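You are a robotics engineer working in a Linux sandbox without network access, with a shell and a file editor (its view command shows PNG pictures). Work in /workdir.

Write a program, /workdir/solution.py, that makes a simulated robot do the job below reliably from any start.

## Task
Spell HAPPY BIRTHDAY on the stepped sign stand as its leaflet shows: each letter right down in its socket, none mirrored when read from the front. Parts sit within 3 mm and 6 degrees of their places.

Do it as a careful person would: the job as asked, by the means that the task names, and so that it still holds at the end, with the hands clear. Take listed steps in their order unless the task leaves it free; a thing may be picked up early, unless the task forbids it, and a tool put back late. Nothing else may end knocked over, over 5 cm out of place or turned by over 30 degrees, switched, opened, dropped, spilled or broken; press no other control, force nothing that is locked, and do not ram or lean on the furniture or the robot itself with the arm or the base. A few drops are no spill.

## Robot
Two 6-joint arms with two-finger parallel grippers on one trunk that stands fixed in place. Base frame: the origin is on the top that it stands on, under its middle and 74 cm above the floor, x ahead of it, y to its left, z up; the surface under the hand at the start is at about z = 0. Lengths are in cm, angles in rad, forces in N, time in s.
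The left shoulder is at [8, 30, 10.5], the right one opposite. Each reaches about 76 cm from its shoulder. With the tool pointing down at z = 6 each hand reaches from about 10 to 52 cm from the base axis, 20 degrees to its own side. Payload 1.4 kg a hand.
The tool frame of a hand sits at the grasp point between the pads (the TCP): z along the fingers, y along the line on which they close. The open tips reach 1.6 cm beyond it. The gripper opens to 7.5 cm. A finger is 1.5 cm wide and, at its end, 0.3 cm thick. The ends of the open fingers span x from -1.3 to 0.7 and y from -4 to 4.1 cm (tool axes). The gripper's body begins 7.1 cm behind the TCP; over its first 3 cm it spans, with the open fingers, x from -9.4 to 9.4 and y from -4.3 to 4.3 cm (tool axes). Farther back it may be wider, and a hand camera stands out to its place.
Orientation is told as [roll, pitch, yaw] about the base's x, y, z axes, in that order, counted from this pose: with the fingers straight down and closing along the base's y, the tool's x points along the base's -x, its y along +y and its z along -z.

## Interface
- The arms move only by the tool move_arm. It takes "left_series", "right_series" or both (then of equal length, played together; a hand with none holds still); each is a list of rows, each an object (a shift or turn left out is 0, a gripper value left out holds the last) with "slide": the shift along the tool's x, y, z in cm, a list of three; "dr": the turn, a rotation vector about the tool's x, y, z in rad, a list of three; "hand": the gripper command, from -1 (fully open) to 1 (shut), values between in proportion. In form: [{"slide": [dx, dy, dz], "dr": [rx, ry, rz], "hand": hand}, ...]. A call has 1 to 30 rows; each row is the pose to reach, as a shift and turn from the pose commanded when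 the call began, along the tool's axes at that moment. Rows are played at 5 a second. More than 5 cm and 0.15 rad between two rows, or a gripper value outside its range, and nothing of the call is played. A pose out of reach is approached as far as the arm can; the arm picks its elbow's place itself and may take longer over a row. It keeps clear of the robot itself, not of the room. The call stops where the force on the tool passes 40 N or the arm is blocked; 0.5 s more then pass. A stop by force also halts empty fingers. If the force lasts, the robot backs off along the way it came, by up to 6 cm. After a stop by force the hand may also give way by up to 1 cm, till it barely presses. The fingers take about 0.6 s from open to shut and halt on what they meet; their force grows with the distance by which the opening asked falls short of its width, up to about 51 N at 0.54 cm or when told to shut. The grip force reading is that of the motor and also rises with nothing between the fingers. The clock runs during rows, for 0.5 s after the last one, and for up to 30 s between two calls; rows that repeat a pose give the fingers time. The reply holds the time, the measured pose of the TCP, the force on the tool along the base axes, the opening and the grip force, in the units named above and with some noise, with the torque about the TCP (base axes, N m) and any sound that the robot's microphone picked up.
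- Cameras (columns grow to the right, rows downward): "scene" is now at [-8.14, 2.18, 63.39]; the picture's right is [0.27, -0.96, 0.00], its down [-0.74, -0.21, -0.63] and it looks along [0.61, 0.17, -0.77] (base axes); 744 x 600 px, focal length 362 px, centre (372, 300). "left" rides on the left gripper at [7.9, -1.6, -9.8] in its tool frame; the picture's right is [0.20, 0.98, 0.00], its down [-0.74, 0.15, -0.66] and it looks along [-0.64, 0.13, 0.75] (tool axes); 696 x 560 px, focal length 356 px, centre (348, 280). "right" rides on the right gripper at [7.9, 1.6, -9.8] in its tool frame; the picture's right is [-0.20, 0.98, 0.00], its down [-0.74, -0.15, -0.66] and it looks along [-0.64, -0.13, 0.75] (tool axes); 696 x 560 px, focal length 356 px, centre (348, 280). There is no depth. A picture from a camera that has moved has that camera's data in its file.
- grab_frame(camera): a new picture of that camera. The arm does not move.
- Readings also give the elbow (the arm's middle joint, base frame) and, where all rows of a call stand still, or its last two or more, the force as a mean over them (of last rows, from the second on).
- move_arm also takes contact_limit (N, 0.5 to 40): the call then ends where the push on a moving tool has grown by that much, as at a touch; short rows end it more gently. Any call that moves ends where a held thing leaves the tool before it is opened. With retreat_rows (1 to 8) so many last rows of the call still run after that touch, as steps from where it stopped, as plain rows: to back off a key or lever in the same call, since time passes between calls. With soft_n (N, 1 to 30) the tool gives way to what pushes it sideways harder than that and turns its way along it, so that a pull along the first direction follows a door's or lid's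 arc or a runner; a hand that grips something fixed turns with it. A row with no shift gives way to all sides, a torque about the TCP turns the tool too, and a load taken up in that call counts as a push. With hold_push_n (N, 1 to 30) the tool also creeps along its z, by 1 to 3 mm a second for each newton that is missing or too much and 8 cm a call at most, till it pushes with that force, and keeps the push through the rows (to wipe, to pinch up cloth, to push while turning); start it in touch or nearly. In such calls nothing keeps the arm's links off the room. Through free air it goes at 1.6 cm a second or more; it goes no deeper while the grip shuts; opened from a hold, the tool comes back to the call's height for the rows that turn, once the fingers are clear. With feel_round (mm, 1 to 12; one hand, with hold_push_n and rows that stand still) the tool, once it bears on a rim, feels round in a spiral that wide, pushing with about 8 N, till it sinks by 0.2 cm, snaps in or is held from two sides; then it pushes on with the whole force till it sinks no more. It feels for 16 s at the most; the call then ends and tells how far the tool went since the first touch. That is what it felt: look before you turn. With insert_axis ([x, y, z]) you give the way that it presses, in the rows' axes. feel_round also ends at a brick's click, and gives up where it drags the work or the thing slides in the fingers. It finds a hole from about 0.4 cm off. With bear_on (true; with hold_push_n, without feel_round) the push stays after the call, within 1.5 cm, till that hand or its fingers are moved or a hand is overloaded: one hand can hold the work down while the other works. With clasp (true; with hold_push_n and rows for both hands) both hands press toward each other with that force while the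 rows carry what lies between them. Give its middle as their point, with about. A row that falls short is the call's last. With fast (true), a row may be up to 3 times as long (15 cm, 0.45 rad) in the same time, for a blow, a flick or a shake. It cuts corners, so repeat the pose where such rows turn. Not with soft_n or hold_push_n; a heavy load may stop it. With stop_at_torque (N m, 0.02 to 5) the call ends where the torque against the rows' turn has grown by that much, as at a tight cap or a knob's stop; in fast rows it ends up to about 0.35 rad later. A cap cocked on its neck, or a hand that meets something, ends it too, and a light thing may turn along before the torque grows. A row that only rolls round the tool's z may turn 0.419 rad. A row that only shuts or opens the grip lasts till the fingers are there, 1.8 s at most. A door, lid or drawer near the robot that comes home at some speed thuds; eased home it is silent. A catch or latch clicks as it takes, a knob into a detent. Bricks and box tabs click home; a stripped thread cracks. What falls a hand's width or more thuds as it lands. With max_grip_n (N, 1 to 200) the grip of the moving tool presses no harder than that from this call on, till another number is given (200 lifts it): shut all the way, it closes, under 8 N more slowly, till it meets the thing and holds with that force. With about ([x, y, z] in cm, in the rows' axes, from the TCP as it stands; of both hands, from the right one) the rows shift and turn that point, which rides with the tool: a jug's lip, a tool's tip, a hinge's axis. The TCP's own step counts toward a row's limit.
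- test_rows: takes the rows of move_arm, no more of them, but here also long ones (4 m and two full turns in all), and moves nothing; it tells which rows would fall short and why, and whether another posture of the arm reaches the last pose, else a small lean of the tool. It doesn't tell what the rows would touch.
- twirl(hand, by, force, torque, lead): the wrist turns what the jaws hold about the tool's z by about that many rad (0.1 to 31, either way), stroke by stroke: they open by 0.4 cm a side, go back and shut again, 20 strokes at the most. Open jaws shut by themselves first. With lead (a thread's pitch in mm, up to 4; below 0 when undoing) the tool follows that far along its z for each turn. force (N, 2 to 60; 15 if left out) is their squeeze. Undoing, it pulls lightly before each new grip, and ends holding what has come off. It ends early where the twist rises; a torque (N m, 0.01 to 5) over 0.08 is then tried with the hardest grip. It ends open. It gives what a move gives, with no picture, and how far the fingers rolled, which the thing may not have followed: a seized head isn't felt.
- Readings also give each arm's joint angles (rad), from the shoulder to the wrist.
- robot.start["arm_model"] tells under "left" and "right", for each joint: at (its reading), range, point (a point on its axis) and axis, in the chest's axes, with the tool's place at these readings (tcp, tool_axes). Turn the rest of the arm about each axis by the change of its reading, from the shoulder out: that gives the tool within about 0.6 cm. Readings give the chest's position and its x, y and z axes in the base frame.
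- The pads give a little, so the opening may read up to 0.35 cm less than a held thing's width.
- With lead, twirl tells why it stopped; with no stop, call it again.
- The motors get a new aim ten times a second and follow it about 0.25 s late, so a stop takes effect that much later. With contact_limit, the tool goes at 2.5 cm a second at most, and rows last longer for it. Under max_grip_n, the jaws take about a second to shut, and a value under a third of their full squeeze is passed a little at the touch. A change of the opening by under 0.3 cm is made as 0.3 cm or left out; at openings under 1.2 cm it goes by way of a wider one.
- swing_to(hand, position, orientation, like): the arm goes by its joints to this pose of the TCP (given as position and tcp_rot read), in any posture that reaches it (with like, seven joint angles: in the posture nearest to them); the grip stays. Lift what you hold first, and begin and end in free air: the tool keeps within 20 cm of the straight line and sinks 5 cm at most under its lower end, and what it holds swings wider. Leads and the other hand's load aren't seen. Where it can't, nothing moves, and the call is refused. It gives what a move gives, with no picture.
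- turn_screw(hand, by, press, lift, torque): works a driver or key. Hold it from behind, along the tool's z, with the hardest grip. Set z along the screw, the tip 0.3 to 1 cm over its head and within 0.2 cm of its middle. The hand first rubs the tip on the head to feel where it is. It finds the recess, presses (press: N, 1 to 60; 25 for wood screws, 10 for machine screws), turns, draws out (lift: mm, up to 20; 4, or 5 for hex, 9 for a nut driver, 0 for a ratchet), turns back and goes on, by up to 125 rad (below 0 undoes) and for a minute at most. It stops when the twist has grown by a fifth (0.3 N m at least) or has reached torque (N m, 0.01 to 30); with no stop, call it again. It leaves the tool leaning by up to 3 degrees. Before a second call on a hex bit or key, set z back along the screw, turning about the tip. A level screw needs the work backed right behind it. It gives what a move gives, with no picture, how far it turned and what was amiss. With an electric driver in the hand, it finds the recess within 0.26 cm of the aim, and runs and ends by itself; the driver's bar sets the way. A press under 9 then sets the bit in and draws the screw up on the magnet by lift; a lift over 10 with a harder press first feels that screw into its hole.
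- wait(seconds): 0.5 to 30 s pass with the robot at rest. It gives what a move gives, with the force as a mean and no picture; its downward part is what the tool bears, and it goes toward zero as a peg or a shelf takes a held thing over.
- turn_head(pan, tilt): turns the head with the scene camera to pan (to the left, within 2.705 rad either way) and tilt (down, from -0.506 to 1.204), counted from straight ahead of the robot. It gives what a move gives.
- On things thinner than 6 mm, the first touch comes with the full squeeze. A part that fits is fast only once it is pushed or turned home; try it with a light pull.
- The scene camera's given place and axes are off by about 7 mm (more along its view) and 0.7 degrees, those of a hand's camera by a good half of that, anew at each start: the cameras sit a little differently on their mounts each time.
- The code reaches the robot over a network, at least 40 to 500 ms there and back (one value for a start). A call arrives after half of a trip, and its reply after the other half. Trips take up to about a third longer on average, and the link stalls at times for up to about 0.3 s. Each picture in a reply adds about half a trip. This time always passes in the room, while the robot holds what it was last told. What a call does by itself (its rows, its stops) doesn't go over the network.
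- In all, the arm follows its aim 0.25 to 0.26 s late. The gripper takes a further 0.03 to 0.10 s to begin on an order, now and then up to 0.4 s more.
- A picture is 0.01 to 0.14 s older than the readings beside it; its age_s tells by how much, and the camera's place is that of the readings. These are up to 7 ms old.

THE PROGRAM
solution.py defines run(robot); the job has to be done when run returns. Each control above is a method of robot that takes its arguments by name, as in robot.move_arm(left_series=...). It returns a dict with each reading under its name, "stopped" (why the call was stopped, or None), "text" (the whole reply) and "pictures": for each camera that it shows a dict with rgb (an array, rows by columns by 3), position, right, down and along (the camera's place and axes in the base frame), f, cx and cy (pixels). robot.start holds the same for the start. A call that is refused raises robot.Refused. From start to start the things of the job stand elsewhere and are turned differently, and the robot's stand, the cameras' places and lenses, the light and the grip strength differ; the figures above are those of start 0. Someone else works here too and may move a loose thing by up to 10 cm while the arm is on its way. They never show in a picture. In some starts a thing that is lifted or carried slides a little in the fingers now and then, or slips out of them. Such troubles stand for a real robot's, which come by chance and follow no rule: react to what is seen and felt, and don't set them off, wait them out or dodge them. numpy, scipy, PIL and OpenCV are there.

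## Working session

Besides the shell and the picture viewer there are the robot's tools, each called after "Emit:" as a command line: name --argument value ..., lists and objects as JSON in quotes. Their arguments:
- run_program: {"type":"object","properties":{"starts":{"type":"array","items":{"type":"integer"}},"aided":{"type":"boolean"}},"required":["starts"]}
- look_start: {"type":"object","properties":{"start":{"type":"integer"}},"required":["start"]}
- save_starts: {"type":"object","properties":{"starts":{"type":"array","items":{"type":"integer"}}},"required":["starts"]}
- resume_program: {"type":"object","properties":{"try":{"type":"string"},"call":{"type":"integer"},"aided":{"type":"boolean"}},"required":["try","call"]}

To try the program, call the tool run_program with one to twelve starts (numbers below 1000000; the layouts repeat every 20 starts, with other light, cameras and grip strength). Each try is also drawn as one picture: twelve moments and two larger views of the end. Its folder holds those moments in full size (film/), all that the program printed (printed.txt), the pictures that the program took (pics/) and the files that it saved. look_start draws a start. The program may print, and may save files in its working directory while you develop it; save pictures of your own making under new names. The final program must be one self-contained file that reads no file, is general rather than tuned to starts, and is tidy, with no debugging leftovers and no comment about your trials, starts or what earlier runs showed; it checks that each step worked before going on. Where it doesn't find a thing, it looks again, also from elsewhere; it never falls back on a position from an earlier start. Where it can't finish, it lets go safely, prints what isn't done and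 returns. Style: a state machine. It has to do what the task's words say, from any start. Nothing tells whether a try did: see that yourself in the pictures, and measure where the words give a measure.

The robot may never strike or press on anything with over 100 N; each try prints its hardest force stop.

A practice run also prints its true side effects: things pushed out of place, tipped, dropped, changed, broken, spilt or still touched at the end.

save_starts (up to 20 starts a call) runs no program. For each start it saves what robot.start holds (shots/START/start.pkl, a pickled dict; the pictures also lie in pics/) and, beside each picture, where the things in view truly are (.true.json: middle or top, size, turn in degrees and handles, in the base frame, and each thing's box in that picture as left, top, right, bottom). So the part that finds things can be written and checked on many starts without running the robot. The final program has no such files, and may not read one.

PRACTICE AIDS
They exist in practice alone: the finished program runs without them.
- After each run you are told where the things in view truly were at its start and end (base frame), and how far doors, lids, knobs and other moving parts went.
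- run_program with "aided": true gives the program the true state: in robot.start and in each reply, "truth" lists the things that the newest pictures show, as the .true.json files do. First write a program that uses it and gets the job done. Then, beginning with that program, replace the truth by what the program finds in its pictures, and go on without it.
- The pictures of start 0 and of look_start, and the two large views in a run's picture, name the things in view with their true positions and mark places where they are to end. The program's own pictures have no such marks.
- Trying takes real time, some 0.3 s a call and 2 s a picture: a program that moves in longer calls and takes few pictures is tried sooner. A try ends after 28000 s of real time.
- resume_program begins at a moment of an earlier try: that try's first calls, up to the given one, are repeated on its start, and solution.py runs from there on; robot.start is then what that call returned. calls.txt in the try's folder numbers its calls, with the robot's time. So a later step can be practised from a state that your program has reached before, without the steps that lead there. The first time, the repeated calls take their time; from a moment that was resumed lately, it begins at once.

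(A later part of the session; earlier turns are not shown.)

Emit:
run_program --starts '[3]' --aided true

```text
start 3: the program ran to its end; ended at 792 s after 340 calls; force stops 0; side effects: none; picture: runs/012_start3/film.png
truly, at the start (base frame, cm): birthday sign stand middle [38.9, 6.9, 3.4], turned -87.0 degrees; capital h sign letter middle [21.4, -14.6, 2.5], turned -94.0 degrees; capital a sign letter middle [17.1, 22.4, 2.5], turned 81.0 degrees; capital p sign letter middle [37.3, -20.6, 2.5], turned 174.0 degrees; capital p sign letter middle [41.8, 29.1, 2.5], turned -50.0 degrees; capital y sign letter middle [25.8, 20.0, 2.5], turned -14.0 degrees; capital b sign letter middle [36.8, -15.3, 2.5], turned -94.0 degrees; capital i sign letter middle [35.2, 30.8, 2.5], turned -179.0 degrees; capital r sign letter middle [27.0, 11.2, 2.5], turned -45.0 degrees; capital t sign letter middle [26.1, -1.8, 2.5], turned -149.0 degrees; capital h sign letter middle [43.9, -24.4, 2.5], turned -45.0 degrees; capital d sign letter middle [19.5, 15.7, 2.5], turned 129.0 degrees; capital a sign letter middle [31.3, -16.9, 2.5], turned -81.0 degrees; capital y sign letter middle [35.1, 39.1, 2.5], turned 89.0 degrees; screen panel middle [42.0, -37.0, 2.0], turned -90.0 degrees; eraser bar middle [33.0, -37.0, 2.8], turned 0.0 degrees
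truly, at the end (base frame, cm): birthday sign stand middle [38.9, 6.9, 3.4], turned -87.0 degrees; capital h sign letter middle [41.9, 15.0, 8.5], turned -87.0 degrees; capital a sign letter middle [42.0, 11.1, 8.5], turned 92.0 degrees; capital p sign letter middle [42.4, 3.1, 8.5], turned -87.0 degrees; capital p sign letter middle [42.2, 7.1, 8.5], turned -87.0 degrees; capital y sign letter middle [25.8, 20.0, 2.5], turned -14.0 degrees; capital b sign letter middle [35.8, 20.8, 3.9], turned -87.0 degrees; capital i sign letter middle [36.0, 16.8, 3.9], turned 92.0 degrees; capital r sign letter middle [36.2, 12.8, 3.9], turned -88.0 degrees; capital t sign letter middle [26.1, -1.8, 2.5], turned -149.0 degrees; capital h sign letter middle [43.9, -24.4, 2.5], turned -45.0 degrees; capital d sign letter middle [19.5, 15.7, 2.5], turned 129.0 degrees; capital a sign letter middle [31.3, -16.9, 2.5], turned -81.0 degrees; capital y sign letter middle [42.6, -0.9, 8.5], turned -87.0 degrees
d from two sides; the commanded pose is now the measured one []
[236]   felt [ 0.187  0.083 -0.024  0.021 -0.021  0.004]
[240]   seat 4 Y [0.86, 0.5] [ 0.     0.032  0.05   0.004 -0.001  0.001]
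[240] errand 5 B left 5 5 0.318 0.51
[253]   at 0.602 [ 0.1   -0.166 -0.13  -0.008 -0.001 -0.019]
[259]   hold 0.734 [-0.123  0.086 -0.063 -0.002 -0.003  0.013] 0.743 [-0.07  -0.199  0.002]
[259] gone D [20.026 16.417  2.668] 0.373 26.168
[263]   hold 0.763 [-0.007 -0.008  0.031  0.003 -0.003  0.01 ] 0.771 [-0.038  0.107 -0.004]
[269]   push [ 0.007 -0.03   1.122 -0.001 -0.001  0.   ] [ 0.274  0.082 -0.201  0.011 -0.01  -0.002]
[273]   seat 5 B [0.83, 0.52] [-0.035 -0.009  0.027 -0.     0.009  0.011]
[273] search [] 7 0
[273] errand 6 I left 16 6 0.941 0.264
[275] gone I [35.84  32.28   2.549] 0.076 20.12
[275] pick: changed False False (np.float64(0.0), np.float64(0.0))
[275] search [] 7 0
[275] errand 6 I left 16 6 0.941 0.98
[283]   at 0.848 [ 0.211 -0.028 -0.022 -0.     0.002  0.043]
[288]   hold 0.701 [-0.037 -0.068  0.018 -0.009 -0.002 -0.022] 0.789 [-0.304  0.456  0.012]
[292]   hold 0.703 [-0.015  0.004  0.003  0.001 -0.002 -0.008] 0.698 [ 0.176 -0.17   0.042]
[298]   push [-0.072 -0.012  1.156 -0.001  0.002 -0.002] [-0.033  0.135  0.619  0.012 -0.004  0.001]
[300] STOP move_arm stopped in row 5 (left hand): it sank and bears again, or is held from two sides; the commanded pose is now the measured one []
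[300]   felt [-0.112  0.081  0.101  0.014 -0.003  0.017]
[304]   seat 6 I [0.93, 0.94] [ 0.012  0.015  0.19   0.009 -0.013 -0.016]
[304] errand 7 R left 16 7 0.941 0.34
[313]   at 0.7 [ 0.148 -0.019  0.015  0.     0.004  0.045]
[318]   hold 0.819 [-0.001 -0.078  0.029 -0.009 -0.001 -0.02 ] 0.804 [-0.179  0.273  0.02 ]
[322]   hold 0.701 [ 0.007  0.005 -0.001 -0.001  0.    -0.009] 0.706 [ 0.079 -0.187  0.002]
[328]   push [ 0.007  0.048  1.152  0.     0.    -0.003] [ 0.119  0.17   0.449  0.012 -0.009 -0.003]
[330]   felt [ 0.167  0.161 -0.242  0.017 -0.005 -0.001]
[334]   seat 7 R [0.49, 0.43] [-0.005  0.055  0.015  0.01   0.002 -0.005]
[340] search [] 6 0
[340] halted in choose no way to bring the letter to its seat
[340] halted in choose no way to bring the letter to its seat
[340] halted in choose no way to bring the letter to its seat
[340] halted in choose no way to bring the letter to its seat
[340] halted in choose no way to bring the letter to its seat
[340] halted in choose no way to bring the letter to its seat
not done
calls 340 pictures 67 cpu 35
```

```bash
cd /workdir; ls; ls runs; wc -l src/*.py dev/*.py; cat src/s1_geometry.py src/s2_shapes.py
```

```text
dev
pics
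runs
shots
solution.py
src
start0
view
002_start1
003_start0
004_start1
005_start8
007_start10
007_start15
007_start3
008_start9
009_start9
010_start3
011_start3
012_start3
    86 src/s1_geometry.py
   246 src/s2_shapes.py
   153 src/s3_vision.py
   118 src/s4_kinematics.py
   244 src/s5_arm.py
   217 src/s6_finding.py
   245 src/s7_planning.py
   410 src/s8_job.py
    35 dev/ba.py
    40 dev/ba2.py
    71 dev/ba3.py
     6 dev/build.py
    28 dev/col.py
    27 dev/col2.py
    41 dev/dbg.py
    33 dev/det.py
    31 dev/err.py
    14 dev/exp1.py
    46 dev/exp2.py
    16 dev/exp3.py
    26 dev/exp4.py
    43 dev/exp5.py
    49 dev/exp_base.py
    19 dev/gl.py
    12 dev/gl2.py
    51 dev/gl3.py
    68 dev/kin.py
    16 dev/lf.py
    12 dev/lf2.py
    23 dev/lg.py
     3 dev/main.py
    21 dev/mine.py
    42 dev/off.py
    16 dev/poses.py
  1719 dev/sol.py
   109 dev/standfit.py
    28 dev/t1.py
    14 dev/t10.py
    20 dev/t11.py
    12 dev/t12.py
    35 dev/t13.py
    13 dev/t14.py
     9 dev/t15.py
    16 dev/t2.py
    13 dev/t3.py
    34 dev/t4.py
    19 dev/t5.py
    26 dev/t6.py
     8 dev/t7.py
    13 dev/t8.py
    16 dev/t9.py
    20 dev/util.py
  4632 total
"""Spell HAPPY BIRTHDAY on the stepped sign stand.

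Lengths are in cm and angles in rad. A pose is a 4 x 4 matrix. The frame of the
stand and of a letter has x in the reading direction, y to the rear and z up.
"""
import functools
import itertools
import math
from collections import Counter
from dataclasses import dataclass, field, replace

import cv2
import numpy as np
from scipy.optimize import least_squares
from scipy.spatial import ConvexHull
from scipy.spatial.transform import Rotation

# ---------------------------------------------------------------- geometry

X, Y, Z = np.eye(3)
DOWN = np.diag([-1.0, 1.0, -1.0, 1.0])


def shift(offset):
    """Pose that only translates."""
    result = np.eye(4)
    result[:3, 3] = offset
    return result


def turn(vector):
    """Pose that only rotates, by a rotation vector."""
    result = np.eye(4)
    result[:3, :3] = cv2.Rodrigues(np.asarray(vector, float))[0]
    return result


def from_twist(twist):
    return shift(twist[:3]) @ turn(twist[3:])


def inverse(pose):
    result = np.eye(4)
    result[:3, :3] = pose[:3, :3].T
    result[:3, 3] = -pose[:3, 3] @ pose[:3, :3]
    return result


def twist_between(start, end):
    """Shift and rotation vector from one pose to another, in the axes of the first."""
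    step = inverse(start) @ end
    return np.concatenate([step[:3, 3], Rotation.from_matrix(step[:3, :3]).as_rotvec()])


def gap(start, end):
    """Distance and angle between two poses."""
    twist = twist_between(start, end)
    return np.linalg.norm(twist[:3]), np.linalg.norm(twist[3:])


def from_axes(axes, origin):
    left, _, right = np.linalg.svd(np.transpose(axes))
    result = shift(origin)
    result[:3, :3] = left @ right
    return result


def on_table(x, y, yaw):
    return shift([x, y, 0]) @ turn(yaw * Z)


def heading(pose):
    return math.atan2(pose[1, 0], pose[0, 0])


def place(pose, points):
    return points @ pose[:3, :3].T + pose[:3, 3]


def unit(vectors):
    return vectors / np.maximum(np.linalg.norm(vectors, axis=-1, keepdims=True), 1e-9)


def dot(first, second):
    return (first * second).sum(-1)


# ---------------------------------------------------------------- shapes of the things

FOOT = np.array([1.6, 1.0, 0.98])       # half length, half depth, height
HALF_THICK, STROKE = 0.638, 0.393       # half thickness of a glyph, radius of its strokes
LOW, HIGH = 1.18, 4.66                  # heights between which the strokes run
SOCKET = np.array([1.64, 1.04, 0.8])    # half length, half depth, depth
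PITCH = 4.0
# Each step of the stand: its word, half length, front, rear, height, middle of the sockets.
STEPS = (('HAPPY', 10.6, 0.8, 5.8, 6.8, 3.3), ('BIRTHDAY', 16.6, -5.8, 0.8, 2.2, -2.5))
BEVEL = 0.04                            # how far inside the outer edges of the stand they appear
LEAFLET_SIZE = (21.0, 19.3, 15.3, 26.5)  # half width, depth, how far back its top lies, height
ONE_WAY = 'PBRD'                        # letters that read wrongly from behind


def bowl(right, bulge, top, bottom):
    """A stroke that leaves the stem, bends round in half an ellipse and comes back."""
    angle = np.linspace(0, math.pi, 9)
    arc = zip(right - bulge * (1 - np.sin(angle)), bottom + (top - bottom) * (1 + np.cos(angle)) / 2)
    return [(STEM[0][0], top), *arc, (STEM[0][0], bottom)]


STEM = [(-0.993, LOW), (-0.993, HIGH)]
STROKES = {
    'H': [STEM, [(0.993, LOW), (0.993, HIGH)], [(-0.99, 2.97), (0.99, 2.97)]],
    'A': [[(-1.07, LOW), (0, HIGH), (1.07, LOW)], [(-0.7, 2.16), (0.7, 2.16)]],
    'P': [STEM, bowl(1.04, 0.91, HIGH, 2.77)],
    'Y': [[(-1.09, HIGH), (0, 2.86), (1.09, HIGH)], [(0, LOW), (0, 2.86)]],
    'B': [STEM, bowl(0.89, 0.82, HIGH, 3.22), bowl(1.05, 1.3, 3.22, LOW)],
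    'I': [[(0, LOW), (0, HIGH)], [(-0.59, HIGH), (0.59, HIGH)], [(-0.59, LOW), (0.59, LOW)]],
    'R': [STEM, bowl(0.99, 0.84, HIGH, 2.86), [(-0.04, 2.86), (1.02, LOW)]],
    'T': [[(0, LOW), (0, HIGH)], [(-1.085, HIGH), (1.085, HIGH)]],
    'D': [STEM, bowl(1.09, 1.65, HIGH, LOW)],
}


class Convex:
    """A convex solid, given by its corners."""

    def __init__(self, corners):
        self.corners = np.array(corners, float)
        self.planes = np.unique(ConvexHull(self.corners).equations.round(6), axis=0)

    def distance(self, points):
        return (points @ self.planes[:, :3].T + self.planes[:, 3]).max(-1)

    def span(self, eye, points):
        """Where the rays from the eye (0) through the points (1) enter and leave."""
        rate = (points - eye) @ self.planes[:, :3].T
        cross = -(self.planes[:, :3] @ eye + self.planes[:, 3]) / np.where(rate == 0, 1e-12, rate)
        return np.where(rate < 0, cross, 0).max(1), np.where(rate >= 0, cross, 1e3).min(1)

    def cast(self, eye, points):
        enter, leave = self.span(eye, points)
        return np.where(enter < leave, enter, np.inf)


def box(low, high):
    return Convex(list(itertools.product(*zip(low, high))))


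class Glyph:
    """The coloured part of a letter: round-ended strokes, drawn out along y."""

    CELL, REACH = 0.025, 4.0

    def __init__(self, strokes):
        self.segments = np.array([pair for stroke in strokes for pair in zip(stroke, stroke[1:])], float)
        self.bounds = box([-1.6, -HALF_THICK, FOOT[2]], [1.6, HALF_THICK, HIGH + STROKE])
        self.corner = np.array([0, 3.0]) - self.REACH
        ticks = np.arange(0, 2 * self.REACH, self.CELL)
        self.grid = self.flat_distance(np.stack(np.meshgrid(ticks, ticks), -1) + self.corner)
        self.outlines = self.trace()
        angle = np.arange(12) * math.pi / 6
        ring = STROKE * np.column_stack([np.cos(angle), np.sin(angle)])
        flat = np.maximum((self.segments[:, :, None] + ring).reshape(len(self.segments), -1, 2), [-9, FOOT[2]])
        self.pieces = np.concatenate([np.insert(flat, 1, y, axis=2) for y in (-HALF_THICK, HALF_THICK)], 1)

    def flat_distance(self, points):
        nearest = np.inf
        for start, end in self.segments:
            along = np.clip((points - start) @ (end - start) / ((end - start) @ (end - start)), 0, 1)
            nearest = np.minimum(nearest, np.linalg.norm(points - start - along[..., None] * (end - start), axis=-1))
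        return np.maximum(nearest - STROKE, FOOT[2] - points[..., 1])

    def trace(self):
        """Closed runs of points on the outline of the face, each with its normals."""
        outlines = []
        for contour in cv2.findContours((self.grid < 0).astype(np.uint8), cv2.RETR_LIST, cv2.CHAIN_APPROX_NONE)[0]:
            points = contour[:, 0] * self.CELL + self.corner
            for _ in range(2):
                distance = self.flat_distance(points)
                normals = unit(np.column_stack([self.flat_distance(points + 1e-4 * axis) - distance for axis in np.eye(2)]))
                points = points - distance[:, None] * normals
            outlines.append((np.insert(points, 1, 0, axis=1), np.insert(normals, 1, 0, axis=1)))
        return outlines

    def look_up(self, points):
        cell = np.clip((points[..., ::2] - self.corner) / self.CELL + 0.5, 0, len(self.grid) - 1).astype(int)
        return self.grid[cell[..., 1], cell[..., 0]]

    def distance(self, points):
        flat, depth = self.look_up(points), abs(points[..., 1]) - HALF_THICK
        solid = np.where((flat > 0) & (depth > 0), np.hypot(flat, depth), np.maximum(flat, depth))
        return np.maximum(solid, self.bounds.distance(points))

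    def cast(self, eye, points):
        enter, leave = self.bounds.span(eye, points)
        marks = enter[:, None] + (leave - enter)[:, None] * np.linspace(0, 1, 24)
        inside = self.look_up(eye + marks[..., None] * (points - eye)[:, None]) < 0
        return np.where(inside & (enter < leave)[:, None], marks, np.inf).min(1)

    def edges(self, eye):
        """Rim of the glyph as seen from the eye: points, tangents and outward directions."""
        found = []
        for points, normals in self.outlines:
            facing = dot(normals, eye - points) > 0
            for y in (-1, 1):
                rim = (facing != (y * eye[1] > HALF_THICK)) & (np.arange(len(points)) % 7 == 0)
                outward = np.where(facing[rim, None], y * Y, normals[rim])
                found.append((points[rim] + y * HALF_THICK * Y, np.cross(normals[rim], Y), outward))
            for index in np.nonzero(facing != np.roll(facing, 1))[0]:
                pair, outward = points[[index - 1, index]], normals[index - 1] + normals[index]
                bulge = pair[np.argmax(pair @ outward)]
                if normals[index - 1] @ normals[index] < 0.9:
                    bulge = np.array([bulge[0], 0, FOOT[2]]) if bulge[2] < FOOT[2] + 0.1 else None
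                if bulge is not None:
                    line = bulge + np.linspace(-0.7, 0.7, 7)[:, None] * HALF_THICK * Y
                    found.append((line, np.tile(Y, (7, 1)), np.tile(outward, (7, 1))))
        points, tangents, outward = map(np.vstack, zip(*found))
        across = unit(np.cross(tangents, eye - points))
        across *= np.sign(dot(across, outward))[:, None]
        free = np.isinf(self.cast(eye, points + 0.04 * across)) & np.isinf(self.cast(eye, points + 0.15 * across))
        return points[free], tangents[free], across[free], np.zeros(free.sum(), bool)


class Wireframe:
    """Straight edges, each between a first face and a second one that lies in more shade."""

    def __init__(self, lines, spacing):
        rows = []
        for start, end, first, second, rim in lines:
            start, end = np.array(start, float), np.array(end, float)
            count = max(2, int(np.linalg.norm(end - start) / spacing[rim]))
            rows += [(start + (end - start) * (i + 1) / (count + 1), unit(end - start), first, second, rim)
                     for i in range(count)]
        self.points, self.tangents, self.first, self.second, self.crease = map(np.array, zip(*rows))

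    def edges(self, eye):
        """Edges seen from the eye: points, tangents, outward directions and which are creases."""
        sight = unit(eye - self.points)
        first, second = dot(self.first, sight), dot(self.second, sight)
        rim = (first * second < 0) & (self.crease != 'hole')
        seen = np.where(self.crease == 'plain', rim, first > 0.1)
        outward = np.where((first > 0)[:, None], self.second, self.first)
        return self.points[seen], self.tangents[seen], outward[seen], ~rim[seen]


def ring_lines(low, high, height, face, crease):
    corners = [(low[0], low[1]), (high[0], low[1]), (high[0], high[1]), (low[0], high[1])]
    sides = [side * (-1 if crease == 'hole' else 1) for side in (-Y, X, Y, -X)]
    return [((*corners[i], height), (*corners[(i + 1) % 4], height), face, sides[i], crease) for i in range(4)]


def box_lines(low, high):
    posts = [((x, y, low[2]), (x, y, high[2]), side * X, end * Y, 'plain')
             for x, side in ((low[0], -1), (high[0], 1)) for y, end in ((low[1], -1), (high[1], 1))]
    return ring_lines(low, high, high[2], Z, 'top') + ring_lines(low, high, low[2], -Z, 'plain') + posts


@dataclass
class Shape:
    solids: list                                  # for collisions and lines of sight
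    rims: dict = field(default_factory=dict)      # edge models by the colour of their surface

    def __post_init__(self):
        corners = np.vstack([getattr(solid, 'bounds', solid).corners for solid in self.solids])
        self.middle = (corners.min(0) + corners.max(0)) / 2
        self.radius = np.linalg.norm(corners - self.middle, axis=1).max()


@dataclass(eq=False)
class Body:
    shape: Shape
    pose: np.ndarray

    @property
    def middle(self):
        return place(self.pose, self.shape.middle)

    def distance(self, points):
        local = place(inverse(self.pose), points)
        return np.min([solid.distance(local) for solid in self.shape.solids], axis=0)

    def cast(self, eye, points):
        back = inverse(self.pose)
        return np.min([solid.cast(place(back, eye), place(back, points)) for solid in self.shape.solids], axis=0)


def make_letters():
    low, high = -FOOT * [1, 1, 0], FOOT
    foot, frame = box(low, high), Wireframe(box_lines(low + 0.18 * Z, high), {'top': 0.18, 'plain': 0.18})
    glyphs = {kind: Glyph(strokes) for kind, strokes in STROKES.items()}
    return {kind: Shape([glyph, foot], {kind: glyph, 'pale': frame}) for kind, glyph in glyphs.items()}


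def make_stand():
    """The shape of the stand, and the kind and seated pose of each letter in the leaflet's order."""
    solids, lines, seats = [], [], []
    for word, half, front, rear, height, row in STEPS:
        solids.append(box([-half, front, 0], [half, rear, height]))
        outline = box_lines([BEVEL - half, front + BEVEL, 0.1], [half - BEVEL, rear - BEVEL, height])
        lines += [line for line in outline if word == 'HAPPY' or min(line[0][1], line[1][1]) < 0]
        for index, kind in enumerate(word):
            middle = np.array([(index - (len(word) - 1) / 2) * PITCH, row])
            lines += ring_lines(middle - SOCKET[:2] - BEVEL / 2, middle + SOCKET[:2] + BEVEL / 2, height, Z, 'hole')
            seats.append((kind, shift([*middle, height - SOCKET[2]])))
    return Shape(solids, {'wood': Wireframe(lines, {'hole': 0.3, 'top': 0.8, 'plain': 1.0})}), seats


def make_leaflet():
    """The folded card behind the stand, from the middle of its lower front edge."""
    half, depth, ridge, height = LEAFLET_SIZE
    corners = [(x, y, z) for x in (-half, half) for y, z in ((0, 0), (depth, 0), (ridge, height))]
    return Shape([Convex(corners)])


def resting_poses(shape):
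    """Poses in which a letter lies on the table: on its front, its back, either side, or its head."""
    glyph, foot = shape.solids
    planes = ConvexHull(np.vstack([glyph.pieces.reshape(-1, 3), foot.corners])).equations
    poses = []
    for side in (-Y, Y, -X, X, Z):
        near = planes[planes[:, :3] @ side > 0.85]
        plane = near[np.argmax(near[:, :3] @ [0, 0, 2.0] + near[:, 3])]
        pose = shift(-plane[3] * Z)
        pose[:3, :3] = Rotation.align_vectors([-Z], [plane[:3]])[0].as_matrix()
        poses.append(pose)
    return poses


LETTERS = make_letters()
LYING = {kind: resting_poses(shape) for kind, shape in LETTERS.items()}
STAND, SEATS = make_stand()
LEAFLET = make_leaflet()
```

```bash
cd /workdir; cat src/s3_vision.py src/s4_kinematics.py
```

```text
# ---------------------------------------------------------------- vision

# Ranges of hue (degrees) and of saturation for each surface, with the table taken as grey.
COLOURS = {'B': [(312, 346, 0.35, 1)], 'H': [(346, 369, 0.38, 1)], 'I': [(9, 24, 0.5, 1), (9, 29, 0.7, 1)],
           'D': [(9, 24.5, 0.32, 1)], 'P': [(35, 60, 0.52, 1), (29, 60, 0.72, 1)], 'Y': [(80, 135, 0.3, 1)],
           'T': [(155, 197, 0.3, 1)], 'A': [(203, 240, 0.3, 1)], 'R': [(248, 292, 0.25, 1)],
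           'wood': [(23.5, 37, 0.27, 0.72)], 'pale': [(0, 361, -1, 0.22)]}


def table_colour(rgb, default=np.full(3, 160, np.float32)):
    pixels = rgb[::4, ::4].reshape(-1, 3).astype(np.float32)
    most, least = pixels.max(1), pixels.min(1)
    plain = pixels[(most - least < 0.25 * most) & (most > 70) & (most < 225)]
    return np.median(plain, axis=0) if len(plain) else default


class View:
    """A picture with the pose of its camera and the bodies of the robot that hide things in it."""

    def __init__(self, picture, grey, pose, screens=()):
        self.pose, self.screens = pose, list(screens)
        self.grey = table_colour(np.asarray(picture['rgb'])[:240], grey)
        self.focal, self.centre = picture['f'], np.array([picture['cx'], picture['cy']]) - 0.5
        self.image = cv2.GaussianBlur(np.asarray(picture['rgb'], np.float32) / grey, (0, 0), 0.7)
        self.size = np.array(self.image.shape[1::-1])
        self.hue, self.saturation, self.value = cv2.split(cv2.cvtColor(self.image, cv2.COLOR_RGB2HSV))
        self.masks = {}

    @property
    def eye(self):
        return self.pose[:3, 3]

    def mask(self, colour):
        if colour not in self.masks:
            inside = np.zeros(self.hue.shape, bool)
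            for first, last, least, most in COLOURS[colour]:
                hue = (self.hue >= first) & (self.hue < last) | (self.hue < last - 360)
                inside |= hue & (self.saturation > least) & (self.saturation <= most)
            inside &= self.value > (0.55 if colour == 'pale' else 0.15)
            self.masks[colour] = inside.astype(np.uint8)
        return self.masks[colour]

    def depth(self, points):
        return (points - self.eye) @ self.pose[:3, 2]

    def project(self, points):
        local = (points - self.eye) @ self.pose[:3, :3]
        return self.centre + self.focal * local[..., :2] / np.maximum(local[..., 2:], 0.5)

    def rays(self, pixels):
        flat = (np.asarray(pixels) - self.centre) / self.focal
        return np.insert(flat, 2, 1, axis=-1) @ self.pose[:3, :3].T

    def at_height(self, pixels, height):
        rays = self.rays(pixels)
        return self.eye + rays * (height - self.eye[2]) / np.minimum(rays[..., 2:], -0.02)

    def shows(self, points, others=(), border=4):
        """Which of the points lie in the picture with nothing in front of them."""
        pixels = self.project(points)
        seen = (self.depth(points) > 3) & (pixels > border).all(1) & (pixels < self.size - 1 - border).all(1)
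        sight = unit(points - self.eye)
        reach = np.linalg.norm(points - self.eye, axis=1)
        for body in (*self.screens, *others):
            near = seen & (np.linalg.norm(np.cross(sight, body.middle - self.eye), axis=1) < body.shape.radius)
            if near.any():
                seen[near] = body.cast(self.eye, points[near]) > 1 - 0.12 / reach[near]
        return seen

    def find_edges(self, body, others, reach, colours):
        """Search across each expected edge of the body for the edge in the picture.

        Returns model points, the pixels found, the normals there and how many were sought.
        """
        found, sought = [], 0
        for colour in colours or body.shape.rims:
            points, tangents, outward, crease = body.shape.rims[colour].edges(place(inverse(body.pose), self.eye))
            seen = self.shows(place(body.pose, points), [body, *others])
            if not seen.any():
                continue
            points, tangents, outward, crease = points[seen], tangents[seen], outward[seen], crease[seen, None]
            pixels, ahead, aside = (self.project(place(body.pose, points + 0.01 * step))
                                    for step in (0, tangents, outward))
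            normals = unit((ahead - pixels)[:, ::-1] * [1, -1])
            normals *= np.sign(dot(aside - pixels, normals))[:, None]
            offsets = np.arange(-reach - 3, reach + 4)
            line = (pixels[:, None] + offsets[:, None] * normals[:, None]).astype(np.float32)
            profile = cv2.remap(self.image, line, None, cv2.INTER_LINEAR, borderMode=cv2.BORDER_REPLICATE)
            own = cv2.remap(self.mask(colour), line, None, cv2.INTER_NEAREST)
            change = profile[:, 4:-2] - profile[:, 2:-4]
            strength, darker = np.sqrt((change ** 2).mean(2)), change.mean(2) < 0
            inner, outer = np.maximum(own[:, :-6], own[:, 1:-5]), own[:, 6:]
            if colour in LETTERS:
                likely = inner * (1 - np.minimum(outer, own[:, 5:-1]))
            else:
                likely = inner * np.where(crease, outer * darker, np.where(outer, 0.5 * darker, 1))
            peak = np.zeros(strength.shape, bool)
            peak[:, 1:-1] = (strength[:, 1:-1] >= strength[:, :-2]) & (strength[:, 1:-1] > strength[:, 2:])
            nearness = np.exp(-(offsets[3:-3] / reach) ** 2)
            score = np.minimum(strength, 0.2) * (strength > 0.03) * likely * peak * nearness
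            good = score.max(1) > 0.01
            best = score.argmax(1)[good]
            before, at, after = (strength[good, best + i] for i in (-1, 0, 1))
            offset = best - reach + 0.5 * (before - after) / np.minimum(before - 2 * at + after, -1e-6)
            found.append((points[good], pixels[good] + offset[:, None] * normals[good], normals[good]))
            sought += len(points)
        empty = (np.zeros((0, 3)), np.zeros((0, 2)), np.zeros((0, 2)))
        return (*map(np.vstack, zip(empty, *found)), sought)

    def edge_errors(self, pose, pivot, points, pixels, normals):
        """Pixel errors of edge points, and their rates for a twist of the pose about the pivot."""
        to_camera = inverse(self.pose) @ pose
        local = place(to_camera, points)
        errors = dot(self.project(place(pose, points)) - pixels, normals)
        rate = np.column_stack([normals, -dot(normals, local[:, :2]) / local[:, 2]]) * self.focal / local[:, 2:]
        rate = rate @ (to_camera @ pivot)[:3, :3]
        return errors, np.hstack([rate, np.cross(place(inverse(pivot), points), rate)])


@dataclass
class Fit:
    pose: np.ndarray
    hits: int               # edge points that lie where the pose has them
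    sought: int
    information: np.ndarray  # of the twist about the pivot

    @property
    def share(self):
        return self.hits / max(self.sought, 1)


def fit_pose(shape, guess, views, spread, reaches, others=(), colours=None, pivot=np.eye(4), prior=None):
    """Move a shape until its edges lie on those in the views.

    The spread tells how far the pose may be from the prior (the guess, if none is given),
    as a twist of the pivot, a frame fixed to the shape.
    The reaches are the search widths in pixels, round by round.
    """
    pose, prior = guess, (guess if prior is None else prior) @ pivot
    stiffness = np.diag(np.asarray(spread, float) ** -2)
    for reach in reaches:
        edges = [view.find_edges(Body(shape, pose), others, reach, colours) for view in views]
        scale = 0.7 if reach <= 3 else reach / 2.5
        for _ in range(3):
            errors, rates = map(np.concatenate, zip(*(view.edge_errors(pose, pivot, *found[:3])
                                                      for view, found in zip(views, edges))))
            weights = 0.3 / (scale + errors ** 2 / scale) ** 2
            information = rates.T @ (rates * weights[:, None])
            pull = rates.T @ (weights * errors) - stiffness @ twist_between(pose @ pivot, prior)
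            pose = pose @ pivot @ from_twist(-np.linalg.solve(information + stiffness, pull)) @ inverse(pivot)
    return Fit(pose, int((abs(errors) < 0.9).sum()), sum(found[3] for found in edges), information)


# ---------------------------------------------------------------- shape and kinematics of the arms

SIDES = {'left': 1.0, 'right': -1.0}
HIP = np.array([6.0, 30.0, 10.5])       # point on the first axis of the left arm
SHOULDER, UPPER_ARM, WRIST = 2.0, 26.4, 7.4
FOREARM, BEND = math.hypot(24.5, 6.0), math.atan2(6.0, 24.5)
HUB_TO_TCP = np.array([4.4, 0.0, 16.63])
LOWEST = np.array([-2.583, -1.536, BEND, -1.536, 0.035, -2.059])
HIGHEST = np.array([3.019, 2.059, 3.054, 1.536, 3.107, 2.059])
SAG = np.array([2.2e-4, 1.5e-4, 7e-4])  # give of shoulder, elbow and wrist per cm of the hand's lever
# Outline of a finger's inner face (tool x, z), and its thickness by z.
FINGER_FRONT = np.array([(0.5, 1.6), (0.7, 0.8), (0.9, -2.0), (1.1, -7.0)])
FINGER_BACK = np.array([(-1.1, 1.6), (-1.6, 0.8), (-3.0, -1.3), (-5.0, -3.2), (-7.0, -4.3), (-9.6, -5.2), (-9.6, -7.0)])
FINGER_THICKNESS = ([-6.0, 1.6], [2.6, 0.3])
FULL_OPENING = 7.5


def chain(side, joints):
    """Tool poses, and the places of shoulder, elbow, wrist and hub, for any number of postures."""
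    sign, q = SIDES[side], np.moveaxis(np.asarray(joints, float)[..., None], -2, 0)
    out = np.cos(q[0]) * X - sign * np.sin(q[0]) * Y
    aside = np.cos(q[0]) * Y + sign * np.sin(q[0]) * X
    forearm, hand = q[1] + q[2] - BEND, q[1] + q[2] + q[3]
    shoulder = HIP * [1, sign, 1] + SHOULDER * out
    elbow = shoulder + UPPER_ARM * (out * np.sin(q[1]) + Z * np.cos(q[1]))
    wrist = elbow + FOREARM * (out * np.sin(forearm) + Z * np.cos(forearm))
    ahead, under = out * np.sin(hand) + Z * np.cos(hand), out * np.cos(hand) - Z * np.sin(hand)
    hub = wrist + WRIST * ahead
    along = ahead * np.sin(q[4]) - sign * aside * np.cos(q[4])
    across = aside * np.sin(q[4]) + sign * ahead * np.cos(q[4])
    front = under * np.cos(q[5]) - sign * across * np.sin(q[5])
    closing = across * np.cos(q[5]) + sign * under * np.sin(q[5])
    tool = np.zeros(hub.shape[:-1] + (4, 4))
    tool[..., :3, :] = np.stack([front, closing, along, hub + HUB_TO_TCP[0] * front + HUB_TO_TCP[2] * along], -1)
    tool[..., 3, 3] = 1
    return tool, np.stack([shoulder, elbow, wrist, hub, hub - 6.5 * under], -2)


def solve_joints(side, tool):
    """Joint angles that put the tool at a pose, or None if it is too far away."""
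    sign, front, along = SIDES[side], tool[:3, 0], tool[:3, 2]
    hub = tool[:3, 3] - tool[:3, :3] @ HUB_TO_TCP - HIP * [1, sign, 1]
    bearing = math.atan2(hub[1], hub[0])
    out, aside = np.array([[math.cos(bearing), math.sin(bearing), 0], [-math.sin(bearing), math.cos(bearing), 0]])
    hand = math.atan2(-along[2], along @ out) + math.pi / 2
    far, up = hub @ out - SHOULDER - WRIST * math.sin(hand), hub[2] - WRIST * math.cos(hand)
    cosine = (far * far + up * up - UPPER_ARM ** 2 - FOREARM ** 2) / (2 * UPPER_ARM * FOREARM)
    if abs(cosine) >= 1:
        return None
    elbow = math.acos(cosine)
    shoulder = math.atan2(far, up) - math.atan2(FOREARM * math.sin(elbow), UPPER_ARM + FOREARM * cosine)
    swing = math.acos(np.clip(-sign * along @ aside, -1, 1))
    under = out * math.cos(hand) - Z * math.sin(hand)
    across = aside * math.sin(swing) + sign * (out * math.sin(hand) + Z * math.cos(hand)) * math.cos(swing)
    return np.array([-sign * bearing, shoulder, elbow + BEND, hand - shoulder - elbow - BEND, swing,
                     -sign * math.atan2(front @ across, front @ under)])


def leeway(joints):
    """How far the nearest joint is from the end of its range."""
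    return min((joints - LOWEST).min(), (HIGHEST - joints).min())


def sag(joints):
    """How much further the weight of the hand bends the joints than their motors tell."""
    q = np.moveaxis(joints, -1, 0)
    hand = (WRIST + 4) * np.sin(q[1] + q[2] + q[3])
    forearm = hand + FOREARM * np.sin(q[1] + q[2] - BEND)
    result = np.zeros(np.shape(joints))
    result[..., 1:4] = SAG * np.stack([forearm + UPPER_ARM * np.sin(q[1]), forearm, hand], -1)
    return result


def finger_bodies(tool, opening):
    """The fingers, slightly enlarged, as they stand in the way of the hand's camera."""
    bodies = []
    for sign in (-1, 1):
        corners = [(x, sign * (opening / 2 + y), z) for x, z, thickness in
                   ((0.5, 1.7, 0.45), (-1.2, 1.7, 0.45), (0.5, -1.0, 0.9), (0.5, -7, 2.9), (-7, -5, 2.9))
                   for y in (0, thickness)]
        bodies.append(Body(Shape([Convex(corners)]), tool))
    return bodies + [Body(Shape([box([-9.4, -4.9, -11], [1.6, 4.9, -6.3])]), tool)]


@functools.lru_cache
def hand_balls(side, opening):
    """Balls (x, y, z, radius in the tool frame) that fill the fingers, the gripper and its camera."""
    balls = []
    for z in (1.6, 1.2, 0.8, 0.3, -0.2, -0.8, -1.4, -2.1, -3.0, -4.0, -5.2):
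        front, back = (np.interp(-z, -edge[:, 1], edge[:, 0]) for edge in (FINGER_FRONT, FINGER_BACK))
        radius = np.interp(z, *FINGER_THICKNESS) / 2
        for sign in (-1, 1):
            balls += [(x, sign * opening / 2, z, 0) for x in (front, back)]
            balls += [(x, sign * (opening / 2 + radius), z, radius) for x in np.linspace(back + radius, front - radius, 3)]
    balls += [(x, y, -8.2, 1.7) for x in (-8.2, -5.6, -3.0, -0.4) for y in (-2.9, 0, 2.9)]
    balls += [(-4.4, 0, z, 3.3) for z in (-11, -14, -17)]
    balls += [(8.7, -1.8 * SIDES[side], -10.7, 2.1), (5.5, -SIDES[side], -12, 1.8), (2, 0, -12, 1.8)]
    return np.array(balls)


def link_balls(points):
    """Centres and radii of balls along the upper arm, the forearm and the wrist."""
    marks = ((0, 1, (0, 0.2, 0.4, 0.6, 0.8, 1), 4.5), (1, 2, (0.2, 0.4, 0.6, 0.8, 1), 4.5),
             (2, 3, (0.5, 1), 3.8), (3, 4, (1,), 3.8))
    centres = [points[..., a, :] + part * (points[..., b, :] - points[..., a, :])
               for a, b, parts, _ in marks for part in parts]
    return np.stack(centres, -2), np.array([radius for _, _, parts, radius in marks for _ in parts])


def link_bodies(tool, points):
    """Rough hulls of an arm's links and gripper, as they stand in the way of the other cameras."""
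    cube = np.array(list(itertools.product((-4.5, 4.5), repeat=3)))
    joints = [points[0] * [1, 1, 0], *points[:4]]
    hulls = [np.vstack([start + cube, end + cube]) for start, end in zip(joints, joints[1:])]
    hulls.append(place(tool, box([-10, -5, -20], [10.5, 5, -5]).corners))
    return [Body(Shape([Convex(hull)]), np.eye(4)) for hull in hulls]
```

```bash
cd /workdir; cat src/s5_arm.py
```

```text
# ---------------------------------------------------------------- moving an arm

ROW_SHIFT, ROW_TURN = 4.2, 0.135        # longest step between two rows of a call
FINGERTIP = np.array([0.45, 3.9, 1.6])  # outermost point of an open finger, as its camera sees it
# Heights of the poses on the way up from a letter or a seat, and how far the hand may lean outward there.
RISES = ((0, 0.04), (1.3, 0.06), (2.5, 0.14), (3.8, 0.24), (5.0, 0.34), (6.5, 0.44))
# Usual size of an arm's errors: joint offsets, twist of the camera's mount, shift and tilt of the base.
ERROR_SPREAD = np.concatenate([np.repeat([0.008, 0.04, 0.3, 0.006], 3), [1.0, 0.6, 0.2, 0.015, 0.015]])


class Halted(Exception):
    """A move could not be made, or did not run to its end."""


class Arm:
    """One arm. Postures are joint angles as the motors read them; poses are calibrated ones."""

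    def __init__(self, robot, side):
        self.robot, self.side = robot, side
        sign = SIDES[side]
        self.lens = from_axes([[0.202 * sign, 0.979, 0.002 * sign], [-0.738, 0.153 * sign, -0.657],
                               [-0.643, 0.133 * sign, 0.754]], [7.88, -1.57 * sign, -9.8])
        self.set_errors(np.zeros(len(ERROR_SPREAD)))
        self.grey = table_colour(np.asarray(robot.start['pictures'][side]['rgb'])[:200])
        self.read(robot.start)
        self.command, self.in_step = self.posture, False
        self.trim = np.zeros(6)         # what is added to a command to make up for friction and load

    def set_errors(self, errors):
        self.errors, self.offsets = errors, errors[:6]
        self.mount = self.lens @ from_twist(errors[6:12])
        hip = shift(HIP * [1, SIDES[self.side], 0])
        self.base = hip @ from_twist(np.append(errors[12:], 0)) @ inverse(hip)

    def read(self, reply):
        tool = shift(reply[self.side + '_position'])
        tool[:3, :3] = Rotation.from_euler('xyz', reply[self.side + '_tcp_rot']).as_matrix() @ DOWN[:3, :3]
        self.posture = self.posture_of(tool, reply)
        self.opening = reply[self.side + '_gripper_width']
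        self.force = np.array(reply[self.side + '_force'])

    def posture_of(self, tool, reply=None):
        posture = solve_joints(self.side, tool)
        if posture is None:
            return np.delete(reply[self.side + '_joint angles'], 2) if reply else self.posture
        return posture

    def frames(self, postures):
        tools, points = chain(self.side, postures + self.offsets + sag(postures))
        return self.base @ tools, place(self.base, points)

    def tool(self, posture=None):
        return self.frames(self.posture if posture is None else posture)[0]

    def camera(self, posture=None):
        return self.tool(posture) @ self.mount

    def aim(self, tool, room=0.03):
        """The posture that brings the tool to a pose with that much room in every joint, or None."""
        joints = solve_joints(self.side, inverse(self.base) @ tool)
        if joints is None:
            return None
        posture = joints - self.offsets - sag(joints - self.offsets)
        return posture if min(leeway(joints), leeway(posture)) > room else None

    def ease(self, tool, most, about=1.6):
        """The pose, leant outward about a point on the tool's z by as little as the wrist needs; or None."""
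        pivot = shift(place(tool, about * Z))
        axis = unit(np.cross(tool[:3, 3] - HIP * [1, SIDES[self.side], 1], Z))
        for angle in np.linspace(0, most, 5):
            leant = pivot @ turn(angle * axis) @ inverse(pivot) @ tool
            if self.aim(leant, 0.04) is not None:
                return leant
        return None

    def way_up(self, tool):
        """Poses from this one straight up, as far as the arm gets."""
        eased = (self.ease(shift(rise * Z) @ tool, lean) for rise, lean in RISES)
        return list(itertools.takewhile(lambda pose: pose is not None, eased))

    def bodies(self):
        tool, points = self.frames(self.posture)
        return finger_bodies(tool, self.opening) + link_bodies(tool, points)

    def make_view(self, picture):
        read = from_axes([picture['right'], picture['down'], picture['along']], picture['position'])
        self.posture = self.posture_of(read @ inverse(self.lens))
        return View(picture, self.grey, self.camera(), self.bodies()[:5])

    def look(self):
        return self.make_view(self.robot.grab_frame(camera=self.side)['pictures'][self.side])

    def play(self, commands, opening=None, **options):
        """One call through the commanded postures."""
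        start, rows = chain(self.side, self.command)[0], []
        for tool in chain(self.side, commands)[0]:
            twist = twist_between(start, tool)
            rows.append({'slide': twist[:3].tolist(), 'dr': twist[3:].tolist()})
            if opening is not None:
                rows[-1]['hand'] = float(np.clip(1 - opening / 3.77, -1, 1)) if opening < FULL_OPENING else -1.0
        try:
            reply = self.robot.move_arm(**{self.side + '_series': rows}, **options)
        except self.robot.Refused as refusal:
            raise Halted(str(refusal)) from None
        self.read(reply)
        self.command = np.array(commands[-1])
        trouble = reply['stopped'] or next((key for key in reply if 'out of reach' in key), None)
        if trouble:
            self.command, self.trim, self.in_step = self.posture, np.zeros(6), False
            raise Halted(trouble)

    def get_in_step(self):
        """Give an absolute command, so that the shifts of later rows start from a known pose."""
        tool = chain(self.side, self.posture)[0]
        angles = Rotation.from_matrix((tool @ DOWN)[:3, :3]).as_euler('xyz')
        try:
            reply = self.robot.swing_to(hand=self.side, position=tool[:3, 3].tolist(), orientation=angles.tolist(),
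                                        like=np.insert(self.posture, 2, 0).tolist())
        except self.robot.Refused:
            return
        self.command, self.trim, self.in_step = self.posture, np.zeros(6), True
        self.read(reply)

    def sweep(self, posture, opening=None):
        """Move all joints evenly to a posture, easing in and out."""
        self.trim = np.zeros(6)
        tools = chain(self.side, np.linspace(self.command, posture, 13))[0]
        steps = np.array([gap(*pair) for pair in zip(tools, tools[1:])]) / [ROW_SHIFT, ROW_TURN]
        length = 12 * steps.max()
        calls = int(length / 18) + 1
        eased = (1 - np.cos(np.linspace(0, math.pi, int(1.57 * length / calls) + 3)[1:])) / 2
        for end in np.linspace(self.command, posture, calls + 1)[1:]:
            self.play(self.command + eased[:, None] * (end - self.command), opening)

    def path(self, tools, step):
        """Commands along straight lines from the commanded pose through the given ones."""
        commands, start = [], self.tool(self.command - self.trim)
        for tool in tools:
            twist, (length, angle) = twist_between(start, tool), gap(start, tool)
            count = int(max(length / step, angle / min(0.2 * step, 0.1))) + 1
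            commands += [self.aim(start @ from_twist(twist * (i + 1) / count), 0.004) for i in range(count)]
            start = tool
        if any(command is None for command in commands):
            raise Halted('the way is out of reach')
        return [np.clip(command + self.trim, LOWEST + 0.002, HIGHEST - 0.002) for command in commands]

    def glide(self, *tools, step=1.0, **options):
        """Move the tool along straight lines, by about that many cm a row."""
        commands = [self.command, *self.path(tools, step)]
        commands = commands[1:] + commands[-1:]
        for first in range(0, len(commands), 30):
            self.play(commands[first:first + 30], **options)

    def settle(self, tool, within=0.08, rounds=4, step=1.0):
        """Glide to a pose in free air, and correct the command until the joints are there."""
        self.glide(tool, step=step)
        wanted = self.command - self.trim
        for _ in range(rounds):
            length, angle = gap(self.tool(), tool)
            if length < within and angle < 0.1 * within:
                break
            self.trim = np.clip(self.trim + wanted - self.posture, -0.03, 0.03)
            self.play([np.clip(wanted + self.trim, LOWEST + 0.002, HIGHEST - 0.002)] * 2)

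    def feel_in(self):
        """Press down lightly and circle until what the hand holds sinks into a hole."""
        downward = -chain(self.side, self.command)[0][2, :3]
        try:
            self.play([self.command] * 5, hold_push_n=8, feel_round=4, insert_axis=downward.tolist())
        except Halted:
            pass
        self.command, self.trim, self.in_step = self.posture, np.zeros(6), False

    def relax(self):
        """Stop pressing on what the hand has run up against."""
        self.play([np.clip(self.posture + self.trim, LOWEST + 0.002, HIGHEST - 0.002)] * 2)

    def rise(self):
        """Go straight up into free air."""
        tool = self.tool()
        way = [self.ease(shift(rise * Z) @ tool, lean + 0.04) for rise, lean in RISES[1:]]
        self.glide(*(pose for pose in way if pose is not None), step=1.3)

    def set_opening(self, opening, rows=3):
        self.play([self.command] * rows, opening)


@dataclass
class Sighting:
    """The stand as a hand's camera saw it."""
    arm: Arm
    posture: np.ndarray
    view: View
    fit: Fit


def find_fingertips(views):
    """Pixels of the two open fingertips: the top of what is dark in all pictures alike."""
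    dark = np.median([view.value for view in views], axis=0) < 0.62
    _, parts = cv2.connectedComponents(dark.astype(np.uint8))
    rows, columns = np.nonzero(parts == np.bincount(parts[dark], minlength=1).argmax())
    tips = []
    for half in (columns < views[0].centre[0], columns > views[0].centre[0]):
        if not half.any():
            return None
        top = rows[half].min()
        tips.append([columns[half & (rows <= top + 2)].mean(), top - 0.5])
    return np.array(tips)


def calibrate(sightings, stand):
    """Fit the errors of the arms and the pose of the stand to the sightings.

    Returns that pose and, for each sighting, its misfit in standard deviations.
    """
    arms = list(dict.fromkeys(sighting.arm for sighting in sightings))
    noise = np.diag(np.repeat([0.06, 0.0025], 3) ** 2)
    weights = [np.linalg.inv(np.linalg.cholesky(noise + np.linalg.inv(each.fit.information + 1e-3 * np.eye(6))))
               for each in sightings]
    seen = [inverse(each.view.pose) @ each.fit.pose for each in sightings]
    views = {arm: [each.view for each in sightings if each.arm is arm] for arm in arms}
    tips = {arm: find_fingertips(views[arm]) for arm in arms if len(views[arm]) >= 3}

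    def misfits(values):
        for arm, errors in zip(arms, np.split(values[3:], len(arms))):
            arm.set_errors(errors)
        parts = []
        for each, weight, relative in zip(sightings, weights, seen):
            pivot = shift(inverse(relative)[:3, 3])
            parts.append(weight @ twist_between(on_table(*values[:3]) @ pivot, each.arm.camera(each.posture) @ relative @ pivot))
        for arm, pixels in tips.items():
            if pixels is not None:
                local = place(inverse(arm.mount), FINGERTIP * [[1, -1, 1], [1, 1, 1]])
                view = views[arm][0]
                parts.append((view.centre + view.focal * local[:, :2] / local[:, 2:] - pixels).ravel() / 0.8)
        return np.concatenate(parts + [arm.errors / ERROR_SPREAD for arm in arms])

    start = np.concatenate([[*stand[:2, 3], heading(stand)]] + [arm.errors for arm in arms])
    scale = np.concatenate([[0.5, 0.5, 0.02]] + [ERROR_SPREAD] * len(arms))
    values = least_squares(misfits, start, loss='soft_l1', f_scale=2.0, x_scale=scale, ftol=1e-4).x
    misfit = misfits(values)[:6 * len(sightings)].reshape(-1, 6)
    return on_table(*values[:3]), np.sqrt((misfit ** 2).mean(1))
```

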